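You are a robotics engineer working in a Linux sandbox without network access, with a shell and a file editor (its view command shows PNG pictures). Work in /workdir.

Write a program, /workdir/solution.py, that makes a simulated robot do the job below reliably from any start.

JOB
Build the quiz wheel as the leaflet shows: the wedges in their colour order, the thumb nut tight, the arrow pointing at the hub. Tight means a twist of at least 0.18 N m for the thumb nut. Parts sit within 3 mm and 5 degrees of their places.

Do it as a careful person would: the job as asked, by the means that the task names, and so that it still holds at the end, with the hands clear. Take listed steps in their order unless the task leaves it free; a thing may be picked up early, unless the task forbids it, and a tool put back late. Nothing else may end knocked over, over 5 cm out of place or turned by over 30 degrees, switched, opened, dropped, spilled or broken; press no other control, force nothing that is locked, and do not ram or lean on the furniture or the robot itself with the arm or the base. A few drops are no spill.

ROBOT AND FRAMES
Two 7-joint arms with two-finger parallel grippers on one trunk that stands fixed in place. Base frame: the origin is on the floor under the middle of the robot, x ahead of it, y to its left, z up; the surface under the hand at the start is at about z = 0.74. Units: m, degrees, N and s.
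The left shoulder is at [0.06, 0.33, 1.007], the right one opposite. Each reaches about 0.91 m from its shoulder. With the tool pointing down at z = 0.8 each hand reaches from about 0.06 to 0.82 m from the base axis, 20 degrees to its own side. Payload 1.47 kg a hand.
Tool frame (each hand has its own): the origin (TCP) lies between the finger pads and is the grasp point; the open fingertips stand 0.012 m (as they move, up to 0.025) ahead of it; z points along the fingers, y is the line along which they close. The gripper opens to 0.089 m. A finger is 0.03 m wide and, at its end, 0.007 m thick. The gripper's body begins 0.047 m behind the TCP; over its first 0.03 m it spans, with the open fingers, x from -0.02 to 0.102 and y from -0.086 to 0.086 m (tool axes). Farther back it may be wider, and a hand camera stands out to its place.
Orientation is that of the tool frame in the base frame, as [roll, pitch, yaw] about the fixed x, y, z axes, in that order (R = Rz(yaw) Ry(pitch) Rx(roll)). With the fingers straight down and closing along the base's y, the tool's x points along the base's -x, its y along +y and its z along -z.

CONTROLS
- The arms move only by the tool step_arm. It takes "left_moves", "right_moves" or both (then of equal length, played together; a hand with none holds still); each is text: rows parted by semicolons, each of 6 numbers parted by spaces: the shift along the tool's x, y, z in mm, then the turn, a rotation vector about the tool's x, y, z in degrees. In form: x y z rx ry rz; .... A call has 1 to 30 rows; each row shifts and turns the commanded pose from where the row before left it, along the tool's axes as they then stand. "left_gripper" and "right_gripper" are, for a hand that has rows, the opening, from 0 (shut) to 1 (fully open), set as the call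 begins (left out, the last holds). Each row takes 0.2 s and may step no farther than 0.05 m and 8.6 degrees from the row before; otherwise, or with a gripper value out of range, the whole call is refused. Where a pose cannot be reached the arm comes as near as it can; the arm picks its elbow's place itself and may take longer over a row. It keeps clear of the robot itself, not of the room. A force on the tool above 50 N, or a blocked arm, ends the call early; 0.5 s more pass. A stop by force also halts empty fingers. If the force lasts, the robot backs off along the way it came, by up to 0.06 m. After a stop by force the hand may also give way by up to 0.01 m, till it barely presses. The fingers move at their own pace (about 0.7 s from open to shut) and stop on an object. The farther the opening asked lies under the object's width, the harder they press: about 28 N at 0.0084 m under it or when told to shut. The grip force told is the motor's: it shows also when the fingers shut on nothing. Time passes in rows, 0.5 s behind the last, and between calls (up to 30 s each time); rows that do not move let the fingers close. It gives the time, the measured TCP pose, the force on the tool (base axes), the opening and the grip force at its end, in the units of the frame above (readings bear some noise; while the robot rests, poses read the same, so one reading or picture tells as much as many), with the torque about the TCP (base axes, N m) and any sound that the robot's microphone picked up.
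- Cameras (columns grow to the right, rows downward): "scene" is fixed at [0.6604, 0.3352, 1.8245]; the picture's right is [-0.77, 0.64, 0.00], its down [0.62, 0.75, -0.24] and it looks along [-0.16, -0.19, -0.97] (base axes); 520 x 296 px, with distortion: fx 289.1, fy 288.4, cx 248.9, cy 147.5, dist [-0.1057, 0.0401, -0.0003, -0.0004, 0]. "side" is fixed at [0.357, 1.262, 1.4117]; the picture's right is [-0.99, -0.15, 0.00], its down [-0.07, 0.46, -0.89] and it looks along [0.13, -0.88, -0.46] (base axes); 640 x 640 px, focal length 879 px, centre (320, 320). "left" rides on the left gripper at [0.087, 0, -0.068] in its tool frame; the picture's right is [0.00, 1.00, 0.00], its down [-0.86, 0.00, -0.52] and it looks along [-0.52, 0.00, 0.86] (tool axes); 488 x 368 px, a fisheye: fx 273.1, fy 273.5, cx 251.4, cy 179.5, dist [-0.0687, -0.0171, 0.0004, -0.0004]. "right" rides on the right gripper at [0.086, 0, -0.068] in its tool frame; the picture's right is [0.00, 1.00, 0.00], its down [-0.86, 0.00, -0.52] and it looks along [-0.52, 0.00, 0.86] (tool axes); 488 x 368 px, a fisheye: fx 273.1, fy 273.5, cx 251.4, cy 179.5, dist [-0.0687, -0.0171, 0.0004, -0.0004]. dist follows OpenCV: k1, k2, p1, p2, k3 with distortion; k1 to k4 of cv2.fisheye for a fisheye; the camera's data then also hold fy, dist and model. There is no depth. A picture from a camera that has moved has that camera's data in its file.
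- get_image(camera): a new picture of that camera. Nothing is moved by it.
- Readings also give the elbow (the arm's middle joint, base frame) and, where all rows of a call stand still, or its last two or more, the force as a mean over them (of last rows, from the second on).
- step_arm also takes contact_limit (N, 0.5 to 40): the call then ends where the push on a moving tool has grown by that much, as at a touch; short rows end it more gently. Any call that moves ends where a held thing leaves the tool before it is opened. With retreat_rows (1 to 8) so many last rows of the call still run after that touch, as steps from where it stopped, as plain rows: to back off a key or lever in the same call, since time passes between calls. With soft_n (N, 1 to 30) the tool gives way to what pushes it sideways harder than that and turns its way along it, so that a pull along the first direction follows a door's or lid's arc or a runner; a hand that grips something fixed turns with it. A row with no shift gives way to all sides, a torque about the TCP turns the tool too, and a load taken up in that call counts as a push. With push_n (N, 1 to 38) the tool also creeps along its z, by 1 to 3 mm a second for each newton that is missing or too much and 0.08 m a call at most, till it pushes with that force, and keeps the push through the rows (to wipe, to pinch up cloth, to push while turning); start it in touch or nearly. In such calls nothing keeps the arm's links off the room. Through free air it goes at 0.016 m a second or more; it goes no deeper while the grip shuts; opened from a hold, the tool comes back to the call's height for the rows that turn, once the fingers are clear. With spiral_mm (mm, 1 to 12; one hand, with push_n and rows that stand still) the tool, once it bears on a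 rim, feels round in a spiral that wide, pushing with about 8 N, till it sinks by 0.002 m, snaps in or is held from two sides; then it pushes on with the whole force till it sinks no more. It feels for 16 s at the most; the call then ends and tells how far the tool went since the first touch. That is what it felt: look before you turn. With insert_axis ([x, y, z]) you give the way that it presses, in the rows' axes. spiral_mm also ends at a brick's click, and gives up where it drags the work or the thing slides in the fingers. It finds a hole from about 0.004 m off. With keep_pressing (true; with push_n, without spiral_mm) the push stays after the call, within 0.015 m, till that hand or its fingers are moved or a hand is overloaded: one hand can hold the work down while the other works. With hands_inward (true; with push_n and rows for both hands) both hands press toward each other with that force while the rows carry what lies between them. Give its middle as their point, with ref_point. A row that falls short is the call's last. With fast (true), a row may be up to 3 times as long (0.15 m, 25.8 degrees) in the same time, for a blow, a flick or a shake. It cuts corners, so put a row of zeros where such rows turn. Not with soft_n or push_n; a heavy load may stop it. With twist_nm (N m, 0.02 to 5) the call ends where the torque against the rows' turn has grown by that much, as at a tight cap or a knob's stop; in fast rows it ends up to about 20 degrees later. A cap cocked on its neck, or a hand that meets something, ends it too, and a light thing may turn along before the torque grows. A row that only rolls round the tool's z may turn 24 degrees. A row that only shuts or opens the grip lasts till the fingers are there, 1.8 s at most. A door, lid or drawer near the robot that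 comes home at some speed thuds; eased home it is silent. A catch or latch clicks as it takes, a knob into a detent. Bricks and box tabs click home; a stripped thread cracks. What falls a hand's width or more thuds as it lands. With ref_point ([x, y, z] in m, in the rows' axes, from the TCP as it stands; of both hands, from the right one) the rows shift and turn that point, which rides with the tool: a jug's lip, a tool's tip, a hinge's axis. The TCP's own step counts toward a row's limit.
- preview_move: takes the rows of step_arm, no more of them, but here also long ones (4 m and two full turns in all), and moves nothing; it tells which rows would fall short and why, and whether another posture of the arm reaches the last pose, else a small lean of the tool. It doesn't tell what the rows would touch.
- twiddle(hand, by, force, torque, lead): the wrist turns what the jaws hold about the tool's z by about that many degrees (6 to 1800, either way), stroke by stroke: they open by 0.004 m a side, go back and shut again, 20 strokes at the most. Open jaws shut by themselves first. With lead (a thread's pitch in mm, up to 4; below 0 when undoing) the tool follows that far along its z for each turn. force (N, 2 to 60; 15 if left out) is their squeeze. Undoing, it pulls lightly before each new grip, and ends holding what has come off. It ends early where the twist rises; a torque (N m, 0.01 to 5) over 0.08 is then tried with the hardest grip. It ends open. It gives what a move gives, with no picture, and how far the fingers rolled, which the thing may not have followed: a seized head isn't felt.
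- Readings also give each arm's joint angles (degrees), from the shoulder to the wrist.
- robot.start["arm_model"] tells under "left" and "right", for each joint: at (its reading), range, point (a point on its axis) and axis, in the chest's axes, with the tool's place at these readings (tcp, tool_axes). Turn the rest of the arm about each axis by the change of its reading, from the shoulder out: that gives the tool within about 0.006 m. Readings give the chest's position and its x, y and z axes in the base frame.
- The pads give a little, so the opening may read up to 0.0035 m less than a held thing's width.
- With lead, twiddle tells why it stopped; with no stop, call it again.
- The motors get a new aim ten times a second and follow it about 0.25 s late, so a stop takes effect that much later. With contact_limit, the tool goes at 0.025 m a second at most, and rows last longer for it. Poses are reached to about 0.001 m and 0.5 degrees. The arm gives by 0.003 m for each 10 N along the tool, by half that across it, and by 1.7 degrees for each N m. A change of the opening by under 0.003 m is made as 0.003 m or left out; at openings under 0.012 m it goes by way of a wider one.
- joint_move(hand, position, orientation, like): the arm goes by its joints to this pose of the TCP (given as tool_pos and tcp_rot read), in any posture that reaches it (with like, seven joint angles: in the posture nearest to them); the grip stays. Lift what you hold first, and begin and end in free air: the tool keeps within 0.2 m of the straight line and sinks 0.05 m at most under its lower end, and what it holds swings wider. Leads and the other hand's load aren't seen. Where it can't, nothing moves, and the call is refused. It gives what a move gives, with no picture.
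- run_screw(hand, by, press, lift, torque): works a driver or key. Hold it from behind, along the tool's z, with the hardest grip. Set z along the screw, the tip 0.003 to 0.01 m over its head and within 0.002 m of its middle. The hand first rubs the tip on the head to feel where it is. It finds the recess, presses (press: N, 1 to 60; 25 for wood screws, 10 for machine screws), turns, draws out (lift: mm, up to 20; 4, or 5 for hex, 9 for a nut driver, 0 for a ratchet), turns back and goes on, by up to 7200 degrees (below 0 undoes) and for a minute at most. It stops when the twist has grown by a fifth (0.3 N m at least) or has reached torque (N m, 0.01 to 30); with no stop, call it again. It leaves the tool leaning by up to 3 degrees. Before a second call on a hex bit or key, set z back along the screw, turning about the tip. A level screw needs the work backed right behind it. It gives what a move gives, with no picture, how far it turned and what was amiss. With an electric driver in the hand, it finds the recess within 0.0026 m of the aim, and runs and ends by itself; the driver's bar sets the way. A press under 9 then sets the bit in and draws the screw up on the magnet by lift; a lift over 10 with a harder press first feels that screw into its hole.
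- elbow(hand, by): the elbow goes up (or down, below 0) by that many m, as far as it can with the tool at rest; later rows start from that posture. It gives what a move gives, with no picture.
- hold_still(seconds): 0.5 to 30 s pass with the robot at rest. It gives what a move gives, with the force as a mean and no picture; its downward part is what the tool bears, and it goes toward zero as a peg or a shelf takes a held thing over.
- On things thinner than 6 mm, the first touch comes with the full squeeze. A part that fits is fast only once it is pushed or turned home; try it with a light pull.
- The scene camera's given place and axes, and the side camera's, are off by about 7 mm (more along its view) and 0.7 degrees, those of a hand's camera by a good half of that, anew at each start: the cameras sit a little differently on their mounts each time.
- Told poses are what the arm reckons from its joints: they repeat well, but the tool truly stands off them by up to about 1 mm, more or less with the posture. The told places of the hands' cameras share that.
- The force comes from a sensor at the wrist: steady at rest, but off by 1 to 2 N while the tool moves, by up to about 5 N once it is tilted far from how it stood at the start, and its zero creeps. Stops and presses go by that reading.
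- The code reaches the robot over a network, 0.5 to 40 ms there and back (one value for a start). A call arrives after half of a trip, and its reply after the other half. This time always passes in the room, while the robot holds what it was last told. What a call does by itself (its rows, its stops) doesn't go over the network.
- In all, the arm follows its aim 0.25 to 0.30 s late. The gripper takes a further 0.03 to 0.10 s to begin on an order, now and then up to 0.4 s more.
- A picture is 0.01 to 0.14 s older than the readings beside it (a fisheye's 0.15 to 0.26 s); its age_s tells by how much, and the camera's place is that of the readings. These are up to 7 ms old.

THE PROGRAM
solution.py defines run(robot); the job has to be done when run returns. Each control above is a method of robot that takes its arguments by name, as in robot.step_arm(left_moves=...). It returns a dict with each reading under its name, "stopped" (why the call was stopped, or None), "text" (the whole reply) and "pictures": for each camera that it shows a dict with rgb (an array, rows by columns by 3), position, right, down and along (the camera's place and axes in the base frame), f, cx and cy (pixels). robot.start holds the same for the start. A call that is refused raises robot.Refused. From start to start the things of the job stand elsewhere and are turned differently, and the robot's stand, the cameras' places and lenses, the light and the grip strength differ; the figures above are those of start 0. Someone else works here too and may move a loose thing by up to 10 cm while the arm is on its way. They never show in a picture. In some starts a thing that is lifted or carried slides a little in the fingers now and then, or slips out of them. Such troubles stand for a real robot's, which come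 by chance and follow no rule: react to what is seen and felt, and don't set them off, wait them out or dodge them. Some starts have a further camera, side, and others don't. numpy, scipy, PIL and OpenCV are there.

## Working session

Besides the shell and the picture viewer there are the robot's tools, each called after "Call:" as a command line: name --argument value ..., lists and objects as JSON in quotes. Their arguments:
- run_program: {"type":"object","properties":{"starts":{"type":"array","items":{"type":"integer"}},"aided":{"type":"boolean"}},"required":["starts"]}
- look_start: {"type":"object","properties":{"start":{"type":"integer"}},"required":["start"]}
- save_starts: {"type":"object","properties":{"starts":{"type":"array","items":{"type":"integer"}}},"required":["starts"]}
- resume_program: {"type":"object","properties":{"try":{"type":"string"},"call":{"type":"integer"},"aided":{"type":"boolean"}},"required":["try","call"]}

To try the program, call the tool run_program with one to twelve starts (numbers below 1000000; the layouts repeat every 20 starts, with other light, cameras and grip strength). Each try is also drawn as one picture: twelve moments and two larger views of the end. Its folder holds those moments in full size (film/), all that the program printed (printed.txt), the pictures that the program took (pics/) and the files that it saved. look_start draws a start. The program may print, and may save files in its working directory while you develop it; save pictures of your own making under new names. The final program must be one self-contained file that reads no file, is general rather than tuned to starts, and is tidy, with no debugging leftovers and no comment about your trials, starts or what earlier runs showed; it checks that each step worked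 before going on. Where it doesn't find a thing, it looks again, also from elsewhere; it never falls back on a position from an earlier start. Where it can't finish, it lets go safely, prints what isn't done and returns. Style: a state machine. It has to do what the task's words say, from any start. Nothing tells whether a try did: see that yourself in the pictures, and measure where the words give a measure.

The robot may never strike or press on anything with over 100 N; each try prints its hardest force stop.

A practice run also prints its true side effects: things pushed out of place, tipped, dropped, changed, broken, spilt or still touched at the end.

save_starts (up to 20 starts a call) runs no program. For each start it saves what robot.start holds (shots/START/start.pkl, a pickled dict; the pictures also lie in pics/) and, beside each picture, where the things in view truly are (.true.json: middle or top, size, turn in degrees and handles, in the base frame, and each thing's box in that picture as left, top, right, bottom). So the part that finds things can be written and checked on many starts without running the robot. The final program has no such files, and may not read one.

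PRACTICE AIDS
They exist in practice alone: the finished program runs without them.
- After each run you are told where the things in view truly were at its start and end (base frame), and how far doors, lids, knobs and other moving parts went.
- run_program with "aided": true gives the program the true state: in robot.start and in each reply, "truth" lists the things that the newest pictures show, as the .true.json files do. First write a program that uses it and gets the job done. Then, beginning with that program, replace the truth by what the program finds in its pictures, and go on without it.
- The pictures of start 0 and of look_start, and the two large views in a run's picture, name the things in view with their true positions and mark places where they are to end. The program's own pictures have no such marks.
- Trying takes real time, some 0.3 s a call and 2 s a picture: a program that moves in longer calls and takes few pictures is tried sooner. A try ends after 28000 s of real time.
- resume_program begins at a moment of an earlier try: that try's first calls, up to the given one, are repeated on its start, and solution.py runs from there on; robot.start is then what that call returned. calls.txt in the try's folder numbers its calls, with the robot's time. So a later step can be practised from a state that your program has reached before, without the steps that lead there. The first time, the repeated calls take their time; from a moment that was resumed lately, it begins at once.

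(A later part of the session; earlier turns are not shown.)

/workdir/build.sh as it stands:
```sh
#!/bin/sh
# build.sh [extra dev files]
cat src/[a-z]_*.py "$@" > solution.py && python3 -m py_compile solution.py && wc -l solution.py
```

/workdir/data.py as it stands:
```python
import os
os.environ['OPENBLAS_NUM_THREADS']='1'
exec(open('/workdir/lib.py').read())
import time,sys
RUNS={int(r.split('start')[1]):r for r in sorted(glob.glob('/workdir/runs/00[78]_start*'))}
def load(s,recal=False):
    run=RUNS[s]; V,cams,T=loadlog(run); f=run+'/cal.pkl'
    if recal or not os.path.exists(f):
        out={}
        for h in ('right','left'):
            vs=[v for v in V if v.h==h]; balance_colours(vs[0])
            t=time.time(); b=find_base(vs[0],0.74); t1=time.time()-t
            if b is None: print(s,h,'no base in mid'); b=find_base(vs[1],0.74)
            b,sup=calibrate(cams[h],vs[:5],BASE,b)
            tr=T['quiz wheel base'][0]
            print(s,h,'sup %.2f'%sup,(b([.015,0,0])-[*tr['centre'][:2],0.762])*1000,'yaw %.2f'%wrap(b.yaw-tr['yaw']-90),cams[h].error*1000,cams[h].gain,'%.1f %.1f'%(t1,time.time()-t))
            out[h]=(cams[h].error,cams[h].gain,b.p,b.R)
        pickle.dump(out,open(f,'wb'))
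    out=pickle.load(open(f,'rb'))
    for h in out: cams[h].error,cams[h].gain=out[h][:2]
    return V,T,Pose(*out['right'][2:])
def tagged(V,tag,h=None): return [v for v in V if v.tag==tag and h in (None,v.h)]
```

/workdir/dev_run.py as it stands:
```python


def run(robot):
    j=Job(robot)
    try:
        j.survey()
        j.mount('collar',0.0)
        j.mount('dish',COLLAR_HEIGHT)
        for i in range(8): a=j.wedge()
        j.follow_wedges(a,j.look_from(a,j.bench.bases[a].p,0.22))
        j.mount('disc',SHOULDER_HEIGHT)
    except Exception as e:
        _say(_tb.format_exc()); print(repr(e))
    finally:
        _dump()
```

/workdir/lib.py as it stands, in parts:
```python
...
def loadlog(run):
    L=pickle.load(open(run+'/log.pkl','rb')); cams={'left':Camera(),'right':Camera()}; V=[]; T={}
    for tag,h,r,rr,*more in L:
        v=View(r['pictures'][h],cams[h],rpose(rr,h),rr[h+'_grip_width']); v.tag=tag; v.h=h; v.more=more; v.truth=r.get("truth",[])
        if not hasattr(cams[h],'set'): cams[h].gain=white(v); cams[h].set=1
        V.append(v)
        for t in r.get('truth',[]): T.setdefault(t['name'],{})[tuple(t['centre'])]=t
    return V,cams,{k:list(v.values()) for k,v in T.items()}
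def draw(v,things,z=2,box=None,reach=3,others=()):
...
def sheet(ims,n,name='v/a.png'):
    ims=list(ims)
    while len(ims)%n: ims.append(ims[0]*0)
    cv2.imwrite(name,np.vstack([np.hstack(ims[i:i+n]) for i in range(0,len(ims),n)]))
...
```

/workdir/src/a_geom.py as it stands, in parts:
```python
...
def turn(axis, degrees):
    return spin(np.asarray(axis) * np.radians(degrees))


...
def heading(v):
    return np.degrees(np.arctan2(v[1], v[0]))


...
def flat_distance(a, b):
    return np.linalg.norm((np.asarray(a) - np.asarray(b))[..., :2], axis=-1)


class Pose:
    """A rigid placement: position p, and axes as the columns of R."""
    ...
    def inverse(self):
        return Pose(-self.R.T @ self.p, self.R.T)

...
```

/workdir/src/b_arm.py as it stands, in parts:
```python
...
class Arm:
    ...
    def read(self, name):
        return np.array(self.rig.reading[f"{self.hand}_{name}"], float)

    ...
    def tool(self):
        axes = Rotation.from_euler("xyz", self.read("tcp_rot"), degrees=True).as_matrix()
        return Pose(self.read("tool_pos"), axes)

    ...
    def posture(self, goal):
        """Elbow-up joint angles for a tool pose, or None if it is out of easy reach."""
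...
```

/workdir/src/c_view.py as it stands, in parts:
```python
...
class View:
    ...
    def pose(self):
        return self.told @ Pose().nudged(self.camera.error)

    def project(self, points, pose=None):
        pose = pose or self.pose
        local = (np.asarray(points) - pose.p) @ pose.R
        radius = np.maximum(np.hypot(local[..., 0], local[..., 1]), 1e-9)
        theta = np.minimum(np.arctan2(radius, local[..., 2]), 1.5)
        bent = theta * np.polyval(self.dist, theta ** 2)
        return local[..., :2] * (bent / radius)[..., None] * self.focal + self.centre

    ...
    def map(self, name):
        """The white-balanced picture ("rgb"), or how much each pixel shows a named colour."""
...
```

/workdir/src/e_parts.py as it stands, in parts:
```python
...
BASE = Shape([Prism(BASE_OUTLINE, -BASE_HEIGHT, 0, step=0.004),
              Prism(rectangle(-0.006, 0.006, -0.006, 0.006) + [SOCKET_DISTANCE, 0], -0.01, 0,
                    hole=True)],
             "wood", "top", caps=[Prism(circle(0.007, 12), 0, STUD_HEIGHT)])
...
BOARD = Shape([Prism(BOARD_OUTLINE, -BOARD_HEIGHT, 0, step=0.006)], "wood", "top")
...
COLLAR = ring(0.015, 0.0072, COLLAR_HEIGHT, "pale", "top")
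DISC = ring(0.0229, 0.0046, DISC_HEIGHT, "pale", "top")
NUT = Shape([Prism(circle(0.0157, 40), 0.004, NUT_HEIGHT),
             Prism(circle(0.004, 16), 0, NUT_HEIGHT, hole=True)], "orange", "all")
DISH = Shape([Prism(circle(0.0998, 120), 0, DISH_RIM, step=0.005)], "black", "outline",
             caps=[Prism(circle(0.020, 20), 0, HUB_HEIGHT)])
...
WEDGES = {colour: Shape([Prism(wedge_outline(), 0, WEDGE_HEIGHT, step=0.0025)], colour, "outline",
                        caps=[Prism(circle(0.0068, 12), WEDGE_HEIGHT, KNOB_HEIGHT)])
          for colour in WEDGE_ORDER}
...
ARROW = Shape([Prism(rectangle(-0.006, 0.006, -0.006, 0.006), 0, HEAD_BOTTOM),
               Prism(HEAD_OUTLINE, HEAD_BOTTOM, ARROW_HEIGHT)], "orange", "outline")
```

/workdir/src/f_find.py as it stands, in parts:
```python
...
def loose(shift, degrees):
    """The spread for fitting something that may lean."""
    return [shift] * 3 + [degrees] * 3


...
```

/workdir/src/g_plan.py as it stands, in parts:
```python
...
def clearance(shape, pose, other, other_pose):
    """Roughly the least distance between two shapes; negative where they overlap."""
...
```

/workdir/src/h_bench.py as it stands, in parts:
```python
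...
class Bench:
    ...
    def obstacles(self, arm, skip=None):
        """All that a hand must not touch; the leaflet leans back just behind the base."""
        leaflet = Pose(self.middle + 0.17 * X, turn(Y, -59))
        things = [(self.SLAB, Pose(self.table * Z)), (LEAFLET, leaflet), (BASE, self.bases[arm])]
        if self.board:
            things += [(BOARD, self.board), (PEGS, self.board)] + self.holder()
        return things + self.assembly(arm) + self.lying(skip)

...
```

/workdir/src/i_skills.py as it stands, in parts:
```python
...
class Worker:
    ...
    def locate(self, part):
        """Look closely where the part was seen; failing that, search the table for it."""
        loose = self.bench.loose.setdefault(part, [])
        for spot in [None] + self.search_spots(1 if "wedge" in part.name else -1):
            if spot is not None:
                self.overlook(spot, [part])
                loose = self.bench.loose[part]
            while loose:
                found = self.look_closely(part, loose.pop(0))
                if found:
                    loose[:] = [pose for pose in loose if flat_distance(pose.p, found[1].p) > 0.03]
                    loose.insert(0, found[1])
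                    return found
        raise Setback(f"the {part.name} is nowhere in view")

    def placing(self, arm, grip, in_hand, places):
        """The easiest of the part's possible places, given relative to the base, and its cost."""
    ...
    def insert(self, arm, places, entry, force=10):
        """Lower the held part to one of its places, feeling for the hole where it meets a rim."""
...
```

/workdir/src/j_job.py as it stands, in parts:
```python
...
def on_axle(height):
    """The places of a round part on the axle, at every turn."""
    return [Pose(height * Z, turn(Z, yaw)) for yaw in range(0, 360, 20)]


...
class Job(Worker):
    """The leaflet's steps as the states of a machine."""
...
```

View /workdir/start0/pics/000_side.png

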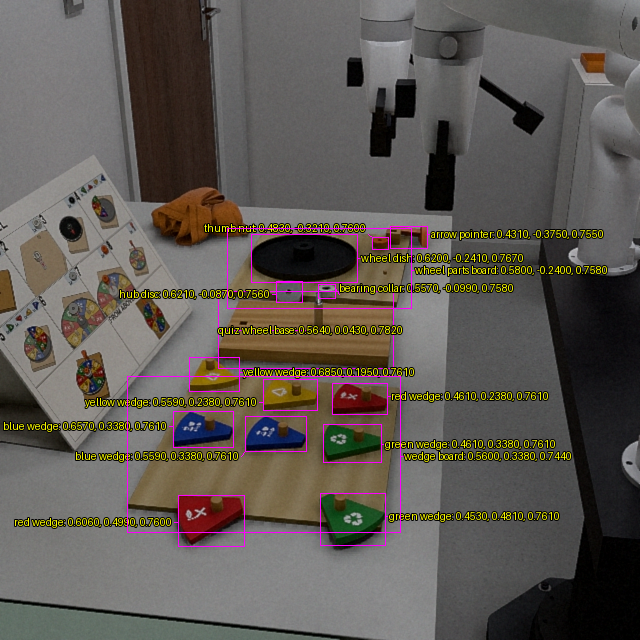

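```bash
cd /workdir && cat > off.py <<'EOF'
exec(open('/workdir/data.py').read())
for f in sorted(glob.glob('/workdir/src/[h-z]_*.py')): exec(compile(open(f).read(),f,'exec'))
W={s:{k:Pose(*v) if isinstance(v,tuple) else v for k,v in w.items()} for s,w in pickle.load(open('/workdir/world.pkl','rb')).items()}
NM={'bearing collar':'collar','hub disc':'disc','thumb nut':'nut','wheel dish':'dish','arrow pointer':'arrow'}
def job(s):
    class R: start=pickle.load(open(f'/workdir/shots/{s}/start.pkl','rb'))
    j=Job(R); w=W[s]; b=j.bench
    b.table=w['table']; b.board=w['board']; b.bases={j.left:w['base'],j.right:w['base']}
    b.loose={j.parts[n]:[w[k]] for k,n in NM.items()}
    return j
EOF
cat > t12.py <<'EOF'
exec(open('off.py').read())
j=job(6); arm=j.right; part=j.parts['collar']; pose=j.bench.loose[part][0]
print(pose.p,pose.R[:,2])
obs=j.bench.obstacles(arm,skip=pose)
for g in part.grips:
    T=pose@g.tool
    if T.R[2,2]>-0.5 or g.opening>g.width+0.008: continue
    c=[clearance(g.hand,T,*o) for o in obs]
    if min(c)>-0.002: print(round(heading(T.R[:,0])),round(180-T.tilt),round(180-g.tool.tilt),np.array(c)*1000,arm.posture(T) is not None,j.placing(arm,g,g.tool.inverse(),on_axle(0))[1])
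EOF
python3 t12.py
```

```text
Traceback (most recent call last):
  File "/workdir/t12.py", line 2, in <module>
    j=job(6); arm=j.right; part=j.parts['collar']; pose=j.bench.loose[part][0]
  File "<string>", line 7, in job
KeyError: 6
```

```bash
cd /workdir && python3 -c "
exec(open('off.py').read())
print({s:round(w['bearing collar'].tilt) for s,w in W.items()})
print({s:round(w['hub disc'].tilt) for s,w in W.items()})
"; sed -i 's/j=job(6)/j=job(int(sys.argv[1]))/' t12.py; python3 t12.py 5; python3 t12.py 1
```

```text
{0: 1, 1: 45, 2: 1, 3: 43, 4: 1, 5: 43, 7: 45, 8: 1, 10: 0, 11: 42, 12: 1, 15: 43, 16: 1, 17: 1}
{0: 32, 1: 2, 2: 0, 3: 0, 4: 30, 5: 1, 7: 29, 8: 1, 10: 32, 11: 1, 12: 1, 15: 1, 16: 26, 17: 2}
[ 0.31 -0.19  0.75] [-0.68 -0.01  0.73]
6 43 0 [ 1.94 30.   30.    1.82 17.71 30.   16.16 30.   30.   30.  ] False 9.776159297625298e-07
5 31 12 [ 1.79 30.   30.    1.52 20.07 30.   16.68 30.   30.   30.  ] True 0.15999637130493066
7 55 12 [ 4.14 30.   30.    3.13 23.9  30.   17.68 30.   30.   30.  ] False 0.16000558392679257
5 19 24 [ 5.23 30.   30.    1.28 22.51 30.   16.36 30.   30.   30.  ] True 0.6399917294945956
31 54 12 [-0.11 30.   30.    2.1  24.   30.   20.33 30.   30.   30.  ] False 0.16002914392976747
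19 21 24 [ 1.36 30.   30.    2.   23.13 30.   19.3  30.   30.   30.  ] True 0.6400124874767432
32 26 24 [-1.43 30.   30.    2.97 21.83 30.   20.52 30.   30.   30.  ] True 0.6399976434602535
156 23 24 [-0.15 30.   30.    2.33 16.8  30.   24.2  30.   30.   30.  ] False 0.6400109216133295
168 31 12 [-0.21 30.   30.    1.3  19.74 30.   16.54 30.   30.   30.  ] False 0.16000393793000545
170 20 24 [ 3.23 30.   30.    0.8  20.35 30.   15.63 30.   30.   30.  ] True 0.6400078734032403
-175 31 12 [ 1.79 30.   30.    1.52 20.07 30.   16.68 30.   30.   30.  ] True 0.16000558392679257
-175 19 24 [ 5.23 30.   30.    1.28 22.51 30.   16.36 30.   30.   30.  ] True 0.6400102276090867
-161 21 24 [ 1.36 30.   30.    2.   23.13 30.   19.3  30.   30.   30.  ] True 0.6400353178531771
-148 26 24 [-1.43 30.   30.    2.97 21.83 30.   20.52 30.   30.   30.  ] True 0.6400109216133293
-40 54 12 [-1.88 30.   30.    1.36 17.92 30.   17.08 30.   30.   30.  ] False 0.16000751830028206
-24 23 24 [-0.15 30.   30.    2.33 16.8  30.   24.2  30.   30.   30.  ] True 0.6399976434602535
-14 43 0 [-0.1  30.   30.    1.7  17.71 30.   14.94 30.   30.   30.  ] False 2.5467682741467832e-09
-12 31 12 [-0.21 30.   30.    1.3  19.74 30.   16.54 30.   30.   30.  ] False 0.15999606716069073
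-18 55 12 [ 1.99 30.   30.    2.4  21.42 30.   14.51 30.   30.   30.  ] False 0.16000393793000545
-10 20 24 [ 3.23 30.   30.    0.8  20.35 30.   15.63 30.   30.   30.  ] True 0.6399921316835872
[ 0.45 -0.03  0.75] [-0.09  0.7   0.71]
-111 27 24 [-1.62 30.    4.67  0.85 30.   30.   20.31 30.   28.02 30.  ] False 0.6400114338513371
-100 33 12 [-1.77 30.    5.91  0.39 30.   30.   29.71 30.   30.   30.  ] False 0.16000365639914668
-97 23 24 [ 1.57 30.   13.48 -0.21 30.   30.   27.49 30.   30.   30.  ] False 0.6400073119382275
-83 33 12 [ 2.46 30.   12.2   1.18 30.   30.   30.   30.   30.   30.  ] True 0.16000454637518333
-83 21 24 [ 5.82 30.   18.36  1.17 30.   30.   30.   30.   30.   30.  ] True 0.6400078458341112
-66 33 12 [-1.58 30.    5.01  1.04 30.   30.   30.   30.   30.   30.  ] True 0.1600292772483311
-68 22 24 [ 1.77 30.   10.24  0.88 30.   30.   30.   30.   30.   30.  ] True 0.6400314089678735
-55 26 24 [-1.48 30.    5.    2.4  30.   30.   30.   30.   30.   30.  ] True 0.6400114338513369
```

```bash
cd /workdir && cat > t12.py <<'EOF'
exec(open('off.py').read())
V,cams,T=loadlog('runs/010_start6')
for v in V: cams[v.h].error,cams[v.h].gain=v.more
class R: start=pickle.load(open(f'/workdir/shots/6/start.pkl','rb'))
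j=Job(R); b=j.bench; arm=j.right
b.table=0.74; b.board=Pose([.5107,-.2932,.7526],turn(Z,0.1)); b.bases={arm:Pose([.4883,-.0031,.762],turn(Z,-3))}
part=j.parts['collar']; pose=part.find(V[-2:])[0].pose; b.loose={part:[pose]}
print(pose.p,pose.R[:,2])
obs=j.bench.obstacles(arm,skip=pose)
for g in part.grips:
    T=pose@g.tool
    if T.R[2,2]>-0.5 or g.opening>g.width+0.008: continue
    c=[clearance(g.hand,T,*o) for o in obs]
    if min(c)>-0.003: print(round(heading(T.R[:,0])),round(180-T.tilt),round(180-g.tool.tilt),np.array(c)*1000,arm.posture(T) is not None,j.placing(arm,g,g.tool.inverse(),on_axle(0))[1])
sheet([draw(v,[(COLLAR,pose),(BOARD,b.board)],z=2) for v in V[-2:]],2)
EOF
python3 t12.py
```

```text
[ 0.4  -0.14  0.75] [-0.02  0.61  0.79]
44 30 24 [-1.86 30.    2.22  4.45 25.97 30.  ] True 0.6400017269763996
56 24 24 [-0.93 30.    6.51  3.2  30.   30.  ] True 0.6400000000438122
66 27 12 [-2.39 30.    2.94  1.92 30.   30.  ] True 0.16000283130652104
70 18 24 [ 1.19 30.   13.42  2.54 30.   30.  ] True 0.6400029366518849
82 26 12 [ 0.74 30.    2.36  1.32 30.   30.  ] True 0.16003062729642734
83 14 24 [ 4.35 30.   21.74  0.76 30.   30.  ] True 0.6400317629326645
98 26 12 [ 1.6  30.    2.81  0.79 30.   30.  ] True 0.16000166500427718
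97 14 24 [ 5.22 30.   16.39  0.48 30.   30.  ] True 0.6400017269763996
114 27 12 [-1.75 30.    2.43  1.65 25.58 30.  ] True 0.16000000004223797
111 17 24 [ 1.84 30.   10.04  1.81 28.51 30.  ] True 0.6400000000438121
125 22 24 [-0.54 30.    4.58  3.36 22.64 30.  ] True 0.6400029366518849
137 28 24 [-1.76 30.    1.26  4.82 15.61 30.  ] True 0.6400317629326645
-136 30 24 [-1.86 30.    2.22  4.45 25.97 30.  ] True 0.6400016027307689
-124 24 24 [-0.93 30.    6.51  3.2  30.   30.  ] False 0.6400000000406568
-114 27 12 [-2.39 30.    7.49  1.92 30.   30.  ] False 0.1600028258746824
-123 49 12 [-1.17 30.    0.18  1.22 29.03 30.  ] False 0.1600028313065211
-110 18 24 [ 1.19 30.   13.42  2.54 30.   30.  ] False 0.6400027254458438
-100 38 0 [ 0.31 30.   10.37  0.75 25.78 30.  ] False 3.0597996777479836e-05
-98 26 12 [ 0.74 30.   13.81  1.32 30.   30.  ] False 0.16003056873202315
-102 50 12 [ 2.41 30.    4.82  2.91 29.15 30.  ] False 0.16003062729642734
-97 14 24 [ 4.35 30.   21.74  0.76 30.   30.  ] True 0.6400294857887837
-81 38 0 [ 1.2  30.    8.41  0.97 24.18 30.  ] True 1.6634056330770055e-06
-82 26 12 [ 1.6  30.   12.28  0.79 30.   30.  ] True 0.1600016618089055
-79 50 12 [ 3.34 30.    4.24  2.12 28.69 30.  ] True 0.16000166500427712
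-83 14 24 [ 5.22 30.   16.39  0.48 30.   30.  ] True 0.6400016027307688
-62 38 0 [-2.33 30.    1.92  0.97 22.12 30.  ] True 4.219738989249568e-11
-66 27 12 [-1.75 30.    5.68  1.65 25.58 30.  ] True 0.1600000000421568
-69 17 24 [ 1.84 30.   10.04  1.81 28.51 30.  ] True 0.6400000000406567
-55 22 24 [-0.54 30.    4.58  3.36 22.64 30.  ] True 0.6400027254458438
-43 28 24 [-1.76 30.    1.26  4.82 15.61 30.  ] True 0.6400294857887836
```

View /workdir/v/a.png

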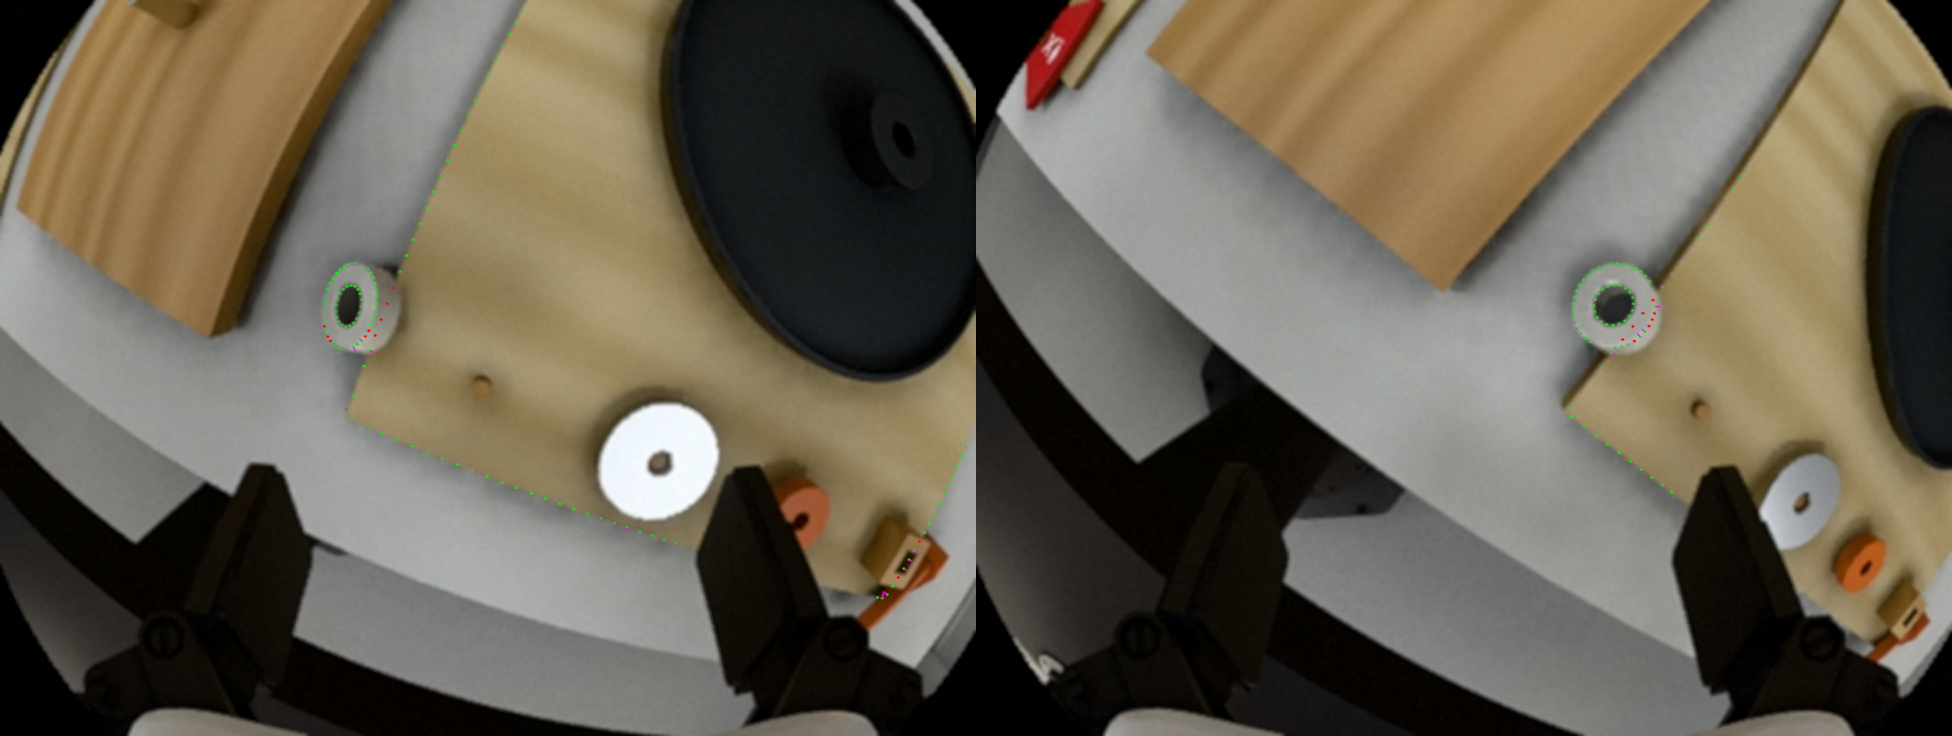

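```bash
cd /workdir && grep overlook runs/010_start6/trace.txt | sed 's/array//g' | cut -c250-900
```

```text
8.])]})
492., 288., 748.]), ([589., 280., 748.])], 'collar': [], 'dish': [([ 550., -293.,  751.])], 'disc': [([ 392., -253.,  752.]), ([ 399., -137.,  750.])], 'nut': [([ 393., -323.,  752.])], 'arrow': []})
492., 288., 748.]), ([589., 280., 748.])], 'collar': [], 'dish': [([ 550., -293.,  751.])], 'disc': [([ 392., -253.,  752.]), ([ 399., -137.,  750.])], 'nut': [([ 393., -323.,  752.])], 'arrow': []})
492., 288., 748.]), ([589., 280., 748.])], 'collar': [([ 401., -137.,  748.]), ([ 399., -122.,  753.])], 'dish': [([ 550., -293.,  751.])], 'disc': [([ 392., -253.,  752.]), ([ 399., -137.,  750.])], 'nut': [([ 393., -323.,  752.])], 'arrow': []})
```

```bash
cd /workdir && python3 - <<'EOF'
s=open('src/i_skills.py').read()
s=s.replace("""                    loose[:] = [pose for pose in loose if flat_distance(pose.p, found[1].p) > 0.03]
                    loose.insert(0, found[1])
""","""                    for poses in self.bench.loose.values():
                        poses[:] = [pose for pose in poses if flat_distance(pose.p, found[1].p) > 0.02]
                    loose.insert(0, found[1])
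""")
open('src/i_skills.py','w').write(s)
EOF
./build.sh dev_hook.py dev_run.py
```

```text
1484 solution.py
```

Call:
run_program --starts '[6,0]' --aided true

```text
start 6: the program ran to its end; ended at 212 s after 93 calls; force stops 0; side effects: wheel base is still touched; wheel collar is still touched; picture: runs/011_start6/film.png
truly, at the start (base frame, m): quiz wheel base middle [0.503, -0.003, 0.782], turned -93.0 degrees; bearing collar middle [0.4, -0.132, 0.753], turned 66.0 degrees; wheel dish middle [0.55, -0.292, 0.767], turned 90.0 degrees; blue wedge middle [0.6, 0.278, 0.761], turned -96.0 degrees; yellow wedge middle [0.593, 0.179, 0.761], turned -95.0 degrees; red wedge middle [0.357, 0.2, 0.761], turned 176.0 degrees; green wedge middle [0.405, 0.293, 0.761], turned -89.0 degrees; blue wedge middle [0.502, 0.286, 0.761], turned -104.0 degrees; yellow wedge middle [0.495, 0.186, 0.761], turned -97.0 degrees; red wedge middle [0.516, 0.424, 0.761], turned -133.0 degrees; green wedge middle [0.395, 0.433, 0.761], turned -150.0 degrees; hub disc middle [0.392, -0.252, 0.756], turned 90.0 degrees; arrow pointer middle [0.36, -0.453, 0.754], turned 69.0 degrees; thumb nut middle [0.392, -0.322, 0.76], turned 90.0 degrees; wheel parts board middle [0.51, -0.292, 0.758], turned -90.0 degrees; wedge board middle [0.503, 0.285, 0.744], turned -94.0 degrees
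truly, at the end (base frame, m): quiz wheel base middle [0.497, -0.012, 0.782], turned -90.0 degrees; bearing collar middle [0.482, -0.012, 0.772], turned 2.0 degrees; wheel dish middle [0.55, -0.292, 0.767], turned 90.0 degrees; blue wedge middle [0.6, 0.278, 0.761], turned -96.0 degrees; yellow wedge middle [0.593, 0.179, 0.761], turned -95.0 degrees; red wedge middle [0.357, 0.2, 0.761], turned 176.0 degrees; green wedge middle [0.405, 0.293, 0.761], turned -89.0 degrees; blue wedge middle [0.502, 0.286, 0.761], turned -104.0 degrees; yellow wedge middle [0.495, 0.186, 0.761], turned -97.0 degrees; red wedge middle [0.516, 0.424, 0.761], turned -133.0 degrees; green wedge middle [0.395, 0.433, 0.761], turned -150.0 degrees; hub disc middle [0.392, -0.252, 0.756], turned 90.0 degrees; arrow pointer middle [0.36, -0.453, 0.754], turned 69.0 degrees; thumb nut middle [0.392, -0.322, 0.76], turned 90.0 degrees; wheel parts board middle [0.51, -0.292, 0.758], turned -90.0 degrees; wedge board middle [0.503, 0.285, 0.744], turned -94.0 degrees
Setback('the collar does not go home')

start 0: the program ran to its end; ended at 253 s after 152 calls; force stops 0; side effects: wheel wedge red2 is still touched; picture: runs/011_start0/film.png
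truly, at the start (base frame, m): quiz wheel base middle [0.564, 0.043, 0.782], turned -88.0 degrees; bearing collar middle [0.557, -0.099, 0.758], turned -115.0 degrees; wheel dish middle [0.62, -0.241, 0.767], turned 89.0 degrees; blue wedge middle [0.657, 0.338, 0.761], turned -92.0 degrees; yellow wedge middle [0.685, 0.195, 0.761], turned 22.0 degrees; red wedge middle [0.461, 0.238, 0.761], turned -98.0 degrees; green wedge middle [0.461, 0.338, 0.761], turned -84.0 degrees; blue wedge middle [0.559, 0.338, 0.761], turned -99.0 degrees; yellow wedge middle [0.559, 0.238, 0.761], turned -93.0 degrees; red wedge middle [0.606, 0.499, 0.76], turned -64.0 degrees; green wedge middle [0.453, 0.481, 0.761], turned 46.0 degrees; hub disc middle [0.621, -0.087, 0.756], turned -79.0 degrees; arrow pointer middle [0.431, -0.375, 0.755], turned -56.0 degrees; thumb nut middle [0.483, -0.321, 0.76], turned -40.0 degrees; wheel parts board middle [0.58, -0.24, 0.758], turned -91.0 degrees; wedge board middle [0.56, 0.338, 0.744], turned -90.0 degrees
truly, at the end (base frame, m): quiz wheel base middle [0.564, 0.043, 0.782], turned -88.0 degrees; bearing collar middle [0.548, 0.042, 0.768], turned -96.0 degrees; wheel dish middle [0.548, 0.043, 0.789], turned 109.0 degrees; blue wedge middle [0.657, 0.338, 0.761], turned -92.0 degrees; yellow wedge middle [0.685, 0.195, 0.761], turned 22.0 degrees; red wedge middle [0.461, 0.238, 0.761], turned -98.0 degrees; green wedge middle [0.59, 0.084, 0.791], turned -45.0 degrees; blue wedge middle [0.559, 0.338, 0.761], turned -99.0 degrees; yellow wedge middle [0.559, 0.238, 0.761], turned -93.0 degrees; red wedge middle [0.553, 0.1, 0.803], turned -1.0 degrees; green wedge middle [0.453, 0.481, 0.761], turned 46.0 degrees; hub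 disc middle [0.621, -0.087, 0.756], turned -79.0 degrees; arrow pointer middle [0.431, -0.375, 0.755], turned -56.0 degrees; thumb nut middle [0.483, -0.321, 0.76], turned -40.0 degrees; wedge board middle [0.56, 0.338, 0.744], turned -90.0 degrees; quiz wheel leaflet middle [0.89, 0.175, 0.873], turned -95.0 degrees
Setback('the red wedge does not go into the dish')
```

```bash
cd /workdir && cat > tr.sh <<'EOF'
#!/bin/sh
# tr.sh run [from pattern]
sed 's/array//g; s/np.float64//g' runs/$1/trace.txt | sed -n "/${2:-look_closely}/,\$p" | awk '/look #/{split($2,a,"#"); n=a[2]; next} {print (n!=""?"#" n:"") $0; n=""}' | grep -v "^  File\|^    [a-z~^]\|^Traceback\|^      *[~^]" | cut -c1-${3:-230}
EOF
chmod +x tr.sh; ./tr.sh 011_start6; ./tr.sh 011_start0
```

```text
  look_closely call 63 cpu 1.7 ('collar', '[ 401.3 -136.6  748.3] yaw -0.5 tilt 37.1')
  plan_grip call 63 cpu 0.8 ('round', 'cost 0.9 lean 25 roll 71 open 44')
#20   fit take collar sup 0.87 n54 moved [ 0.1 -0.1 -0.2] [ 0.5 -0.   0.5]
   call 68 step_arm right {'contact_limit': 5} ->  [ 401.2 -120.5  770.4] F [0.2, 0.4, 1.1] T [0.02, -0.03, 0.01] w 0.044 t 132.3
  close_on call 69 cpu 0.0 ('collar', 0.0305, ([0.5, 0. , 0.4]))
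#21   fit measure_held collar sup 0.72 n51 moved [-0.5 -2.2 -0.4] [-1.1  4.4 -2.2]
   fit follow_base base sup 1.00 n170 moved [ 0.3 -0.2  0. ] [0. 0. 0.]
   call 74 step_arm right {'contact_limit': 5} -> stopped in row 15 (right hand): the force on the tool changed by as much as was asked; the commanded pose now lies on the row's line, as far along as the tool got [486.5  -1.4 831.
      text: right joints allow a turn about the tool's z of: [220.0, -210.0]
   call 75 step_arm right {'push_n': 10, 'spiral_mm': 5} -> stopped in row 2 (right hand): it sank and bears again, or is held from two sides; the commanded pose is now the measured one [486.5  -2.5 824. ] F [-0.1, 0.1, 0.8] T [0.
      text: right joints allow a turn about the tool's z of: [230.0, -210.0] / the right tool went since the first touch: [-0.0008, -0.0013, -0.0074]
   call 76 step_arm right {'push_n': 10, 'spiral_mm': 5} -> stopped in row 2 (right hand): it sank and bears again, or is held from two sides; the commanded pose is now the measured one [484.8  -0.9 818.6] F [1.0, 0.5, -0.2] T [0.
      text: right joints allow a turn about the tool's z of: [230.0, -210.0] / the right tool went since the first touch: [-0.0015, 0.0014, -0.0056]
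#22   fit measure_held collar sup 0.53 n49 moved [-0.9 -0.4  2.5] [-5.6  4.7  0.7]
   fit follow_base base sup 1.00 n176 moved [-3.4 -0.3  0. ] [0.  0.  0.2]
   call 81 step_arm right {'contact_limit': 5} ->  [481.6  -5.2 798.7] F [-0.4, 2.6, 0.8] T [0.07, 0.05, 0.02] w 0.0292 t 168.5
   call 82 step_arm right {'contact_limit': 5} -> stopped in row 7 (right hand): the force on the tool changed by as much as was asked; the commanded pose now lies on the row's line, as far along as the tool got [481.7  -5.3 791.1
      text: right joints allow a turn about the tool's z of: [240.0, -220.0]
   call 83 step_arm right {'push_n': 10, 'spiral_mm': 5} ->  [492.2 -15.4 791.3] F [3.7, 5.9, 6.3] T [0.14, 0.15, 0.09] w 0.0292 t 181.7
      text: right joints allow a turn about the tool's z of: [240.0, -220.0] / the right tool went since the first touch: [0.0106, -0.0102, 0.0001]
   call 84 step_arm right {'push_n': 10, 'spiral_mm': 5} ->  [482.8 -10.1 791.3] F [-2.7, 1.6, 5.7] T [0.12, 0.24, 0.03] w 0.0292 t 190.1
      text: right joints allow a turn about the tool's z of: [240.0, -220.0] / the right tool went since the first touch: [-0.0094, 0.0055, 0.0001]
#23   fit measure_held collar sup 0.61 n49 moved [ 0.1 -0.1  0.8] [-1.4 -0.2  1.2]
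   fit follow_base base sup 1.00 n177 moved [ 1.9 -6.7  0. ] [ 0.  -0.   3.4]
   call 91 step_arm right {'contact_limit': 5} -> stopped in row 14 (right hand): the force on the tool changed by as much as was asked; the commanded pose now lies on the row's line, as far along as the tool got [483.6 -11.6 828.
      text: right joints allow a turn about the tool's z of: [230.0, -210.0]
   call 92 step_arm right {'push_n': 10, 'spiral_mm': 5} -> stopped in row 2 (right hand): it sank and bears again, or is held from two sides; the commanded pose is now the measured one [483.7 -12.  790.9] F [0.3, -0.2, 0.4] T [0.
      text: right joints allow a turn about the tool's z of: [240.0, -220.0] / the right tool went since the first touch: [-0.0003, -0.0006, -0.0374]
   call 93 step_arm right {'push_n': 10, 'spiral_mm': 5} -> stopped in row 2 (right hand): it sank and bears again, or is held from two sides; the commanded pose is now the measured one [478.9 -14.6 790.7] F [-2.1, 0.6, 1.3] T [0.
      text: right joints allow a turn about the tool's z of: [240.0, -220.0] / the right tool went since the first touch: [-0.0046, -0.0027, 0.0001]
<run_path>.Setback: the collar does not go home

  look_closely call 51 cpu 1.3 ('collar', '[556.2 -98.2 751.5] yaw 0.0 tilt 0.2')
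  plan_grip call 51 cpu 1.2 ('round', 'cost 0.0 lean 0 roll -10 open 44')
#16   fit take collar sup 0.86 n57 moved [ 0.   0.1 -0.1] [-0.   0.1  0. ]
   call 56 step_arm right {'contact_limit': 5} ->  [555.9 -97.8 777.9] F [-0.3, 0.1, 0.2] T [-0.02, -0.05, 0.01] w 0.0436 t 108.3
  close_on call 57 cpu 0.0 ('collar', 0.0292, ([0., 0., 0.]))
#17   fit measure_held collar sup 0.60 n52 moved [-2.1 -0.6 -1.2] [-1.4  1.8  0. ]
   fit follow_base base sup 0.99 n165 moved [ 0.1  0.2 -0. ] [ 0. -0.  0.]
   call 64 step_arm right {'contact_limit': 5} -> stopped in row 16 (right hand): the force on the tool changed by as much as was asked; the commanded pose now lies on the row's line, as far along as the tool got [551.1  43.2 830.
      text: right joints allow a turn about the tool's z of: [200.0, -200.0]
   call 65 step_arm right {'push_n': 10, 'spiral_mm': 5} -> stopped in row 2 (right hand): it sank and bears again, or is held from two sides; the commanded pose is now the measured one [547.8  42.3 787.4] F [-0.6, 0.0, 0.2] T [-0
      text: right joints allow a turn about the tool's z of: [200.0, -200.0] / the right tool went since the first touch: [-0.0034, -0.0012, -0.0431]
  let_go collar [-2.6 -0.9 -2.3] yaw 20.5 tilt 0.6 F [-0.6  0.   0.2] call 65
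#18   fit follow_base base sup 1.00 n215 moved [-0.6  0.4  0. ] [-0.  -0.  -0.1]
#20  look_closely call 76 cpu 0.3 ('dish', '[ 619.5 -240.4  751.3] yaw 0.0 tilt 0.8')
  plan_grip call 76 cpu 0.1 ('round', 'cost 0.0 lean 1 roll 6 open 54')
#21   fit take dish sup 1.00 n88 moved [0.3 0.  1.5] [0.6 0.4 0. ]
   call 81 step_arm right {'contact_limit': 5} ->  [ 619.8 -240.4  787.8] F [-0.2, 0.3, -0.2] T [-0.05, -0.06, 0.01] w 0.054 t 148.0
  close_on call 82 cpu 0.0 ('dish', 0.0389, ([-0.2,  0. , -0.6]))
#22   fit measure_held dish sup 0.91 n69 moved [-0.2  0.4  0.4] [-0.2  0.3  0. ]
   fit follow_base base sup 1.00 n34 moved [-0.1 -0.  -0. ] [0.  0.  0.1]
   call 89 step_arm right {'contact_limit': 5} -> stopped in row 29 (right hand): the force on the tool changed by as much as was asked; the commanded pose now lies on the row's line, as far along as the tool got [548.8  43.2 810.
      text: right joints allow a turn about the tool's z of: [200.0, -200.0]
  let_go dish [ 0.1  0.2 13.7] yaw 20.2 tilt 0.3 F [-0.3  0.3 -2. ] call 89
#23   fit follow_base base sup 0.89 n142 moved [-0.1  0.1 -0. ] [-0.  0.  0.]
#25  look_closely call 101 cpu 2.2 ('green wedge', '[454.3 337.4 748.6] yaw 5.5 tilt 0.2')
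  plan_grip call 101 cpu 0.3 ('round', 'cost 0.0 lean 0 roll -41 open 27')
#26   fit take green sup 0.81 n94 moved [-0.7  0.9 -0.7] [-0.5 -0.2 -0. ]
   call 106 step_arm left {'contact_limit': 5} ->  [453.6 338.9 786.1] F [0.3, 0.5, 0.3] T [-0.09, 0.05, 0.01] w 0.0268 t 188.8
  close_on call 107 cpu 0.0 ('green wedge', 0.0128, ([-0.2,  0. ,  0.8]))
#27   fit measure_held green sup 0.96 n65 moved [1.2 0.3 1.6] [ 0.5 -0.1 -0.8]
   fit follow_base base sup 0.90 n71 moved [-0.5 -0.4  0.1] [-0. -0. -0.]
   call 114 step_arm left {'contact_limit': 4} -> stopped in row 14 (left hand): the force on the tool changed by as much as was asked; the commanded pose now lies on the row's line, as far along as the tool got [583.6  79.4 816.5
      text: left joints allow a turn about the tool's z of: [230.0, -180.0]
  let_go green wedge [35.4 34.8 16.5] yaw 44.9 tilt 0.1 F [0.  0.4 0.6] call 114
#29  look_closely call 122 cpu 2.3 ('red wedge', '[599.9 493.9 748.6] yaw 25.2 tilt 10.5')
  plan_grip call 122 cpu 0.3 ('round', 'cost 0.0 lean 11 roll -52 open 27')
#30   fit take red sup 0.96 n90 moved [-0.3  0.6 -0.3] [ 0.1 -0.5 -0.1]
   call 127 step_arm left {'contact_limit': 5} ->  [598.1 500.9 784.9] F [0.2, -0.2, 0.8] T [0.04, 0.04, 0.01] w 0.0272 t 221.2
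  close_on call 128 cpu 0.0 ('red wedge', 0.0128, ([ 0.2,  0. , -0.2]))
#31   fit measure_held red sup 0.88 n71 moved [-2.5 -0.3 -1.9] [-3.9  1.8  1.6]
   fit follow_base base sup 0.93 n41 moved [ 0.6 -0.5  0. ] [ 0.  -0.   0.4]
   fit follow_wedges green sup 0.93 n105 moved [-0.8 -0.8 -0.4] [ 0.2 -0.1  0.3]
   call 133 step_arm left {'contact_limit': 4} -> stopped in row 7 (left hand): the force on the tool changed by as much as was asked; the commanded pose now lies on the row's line, as far along as the tool got [550.5  90.9 827.6]
      text: left joints allow a turn about the tool's z of: [270.0, -150.0]
#32   fit measure_held red sup 0.85 n70 moved [-0.4  0.2 -0.7] [-0.3  0.4  0.2]
   fit follow_base base sup 0.94 n56 moved [ 0.2 -0.   0. ] [ 0.   0.  -0.2]
   fit follow_wedges green sup 0.82 n105 moved [-1.2 -0.6 -0.5] [ 0.3 -0.4 -0.2]
   call 140 step_arm left {'contact_limit': 4} -> stopped in row 7 (left hand): the force on the tool changed by as much as was asked; the commanded pose now lies on the row's line, as far along as the tool got [550.6  89.8 827.8]
      text: left joints allow a turn about the tool's z of: [270.0, -150.0]
#33   fit measure_held red sup 0.85 n71 moved [-0.2 -0.2 -0.5] [-0.2  0.6 -0. ]
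   fit follow_base base sup 0.96 n58 moved [-0.  -0.2  0. ] [ 0. -0. -0.]
   fit follow_wedges green sup 0.89 n105 moved [ 0.5 -0.4 -0.2] [ 0.3 -0.4  0. ]
   call 147 step_arm left {'contact_limit': 4} -> stopped in row 8 (left hand): the force on the tool changed by as much as was asked; the commanded pose now lies on the row's line, as far along as the tool got [551.   90.6 827.6]
      text: left joints allow a turn about the tool's z of: [270.0, -150.0]
#34   fit measure_held red sup 0.85 n70 moved [-0.3  0.1  0.3] [0.3 0.  0. ]
   fit follow_base base sup 0.98 n75 moved [-0.1  0.2  0. ] [ 0.  -0.   0.1]
   fit follow_wedges green sup 0.84 n105 moved [-0.2 -0.1  0.2] [-0.  -0.  -1.4]
   call 152 step_arm left {'contact_limit': 4} -> stopped in row 7 (left hand): the force on the tool changed by as much as was asked; the commanded pose now lies on the row's line, as far along as the tool got [551.5  90.5 827.6]
      text: left joints allow a turn about the tool's z of: [270.0, -150.0]
<run_path>.Setback: the red wedge does not go into the dish
```

```bash
cd /workdir && cat > vf.py <<'EOF'
# vf.py run idx... : draw the fits made on these views
exec(open('data.py').read())
run='runs/'+sys.argv[1]; V,cams,T=loadlog(run); F=pickle.load(open(run+'/fits.pkl','rb'))
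SH={'base':BASE,'collar':COLLAR,'disc':DISC,'nut':NUT,'dish':DISH,'arrow':ARROW,**WEDGES}
ims=[]
z=int(os.environ.get('Z',3)); box=int(os.environ.get('B',220))
for i in map(int,sys.argv[2:]):
    v=V[i]; v.camera.error,v.camera.gain=v.more
    th=[(SH[f[1]],Pose(f[5],f[6])) for f in F if i in f[2] and f[1] in SH and (f[1]!='base' or box>300)]
    if os.environ.get('RAW'):
        im=draw(v,[],z=z)
    else: im=draw(v,th,z=z)
    c=v.project(v.tool([0,0,0.02])) if not os.environ.get('C') else v.centre
    ims.append(cv2.getRectSubPix(im,(min(box,488)*z,min(box,368)*z),(float(round(c[0]*z)),float(round(min(c[1],368-min(box,368)/2)*z)))))
sheet(ims,min(len(ims),int(os.environ.get('N',3))))
EOF
B=240 python3 vf.py 011_start0 17 27 31 34
```

```text
(no output)
```

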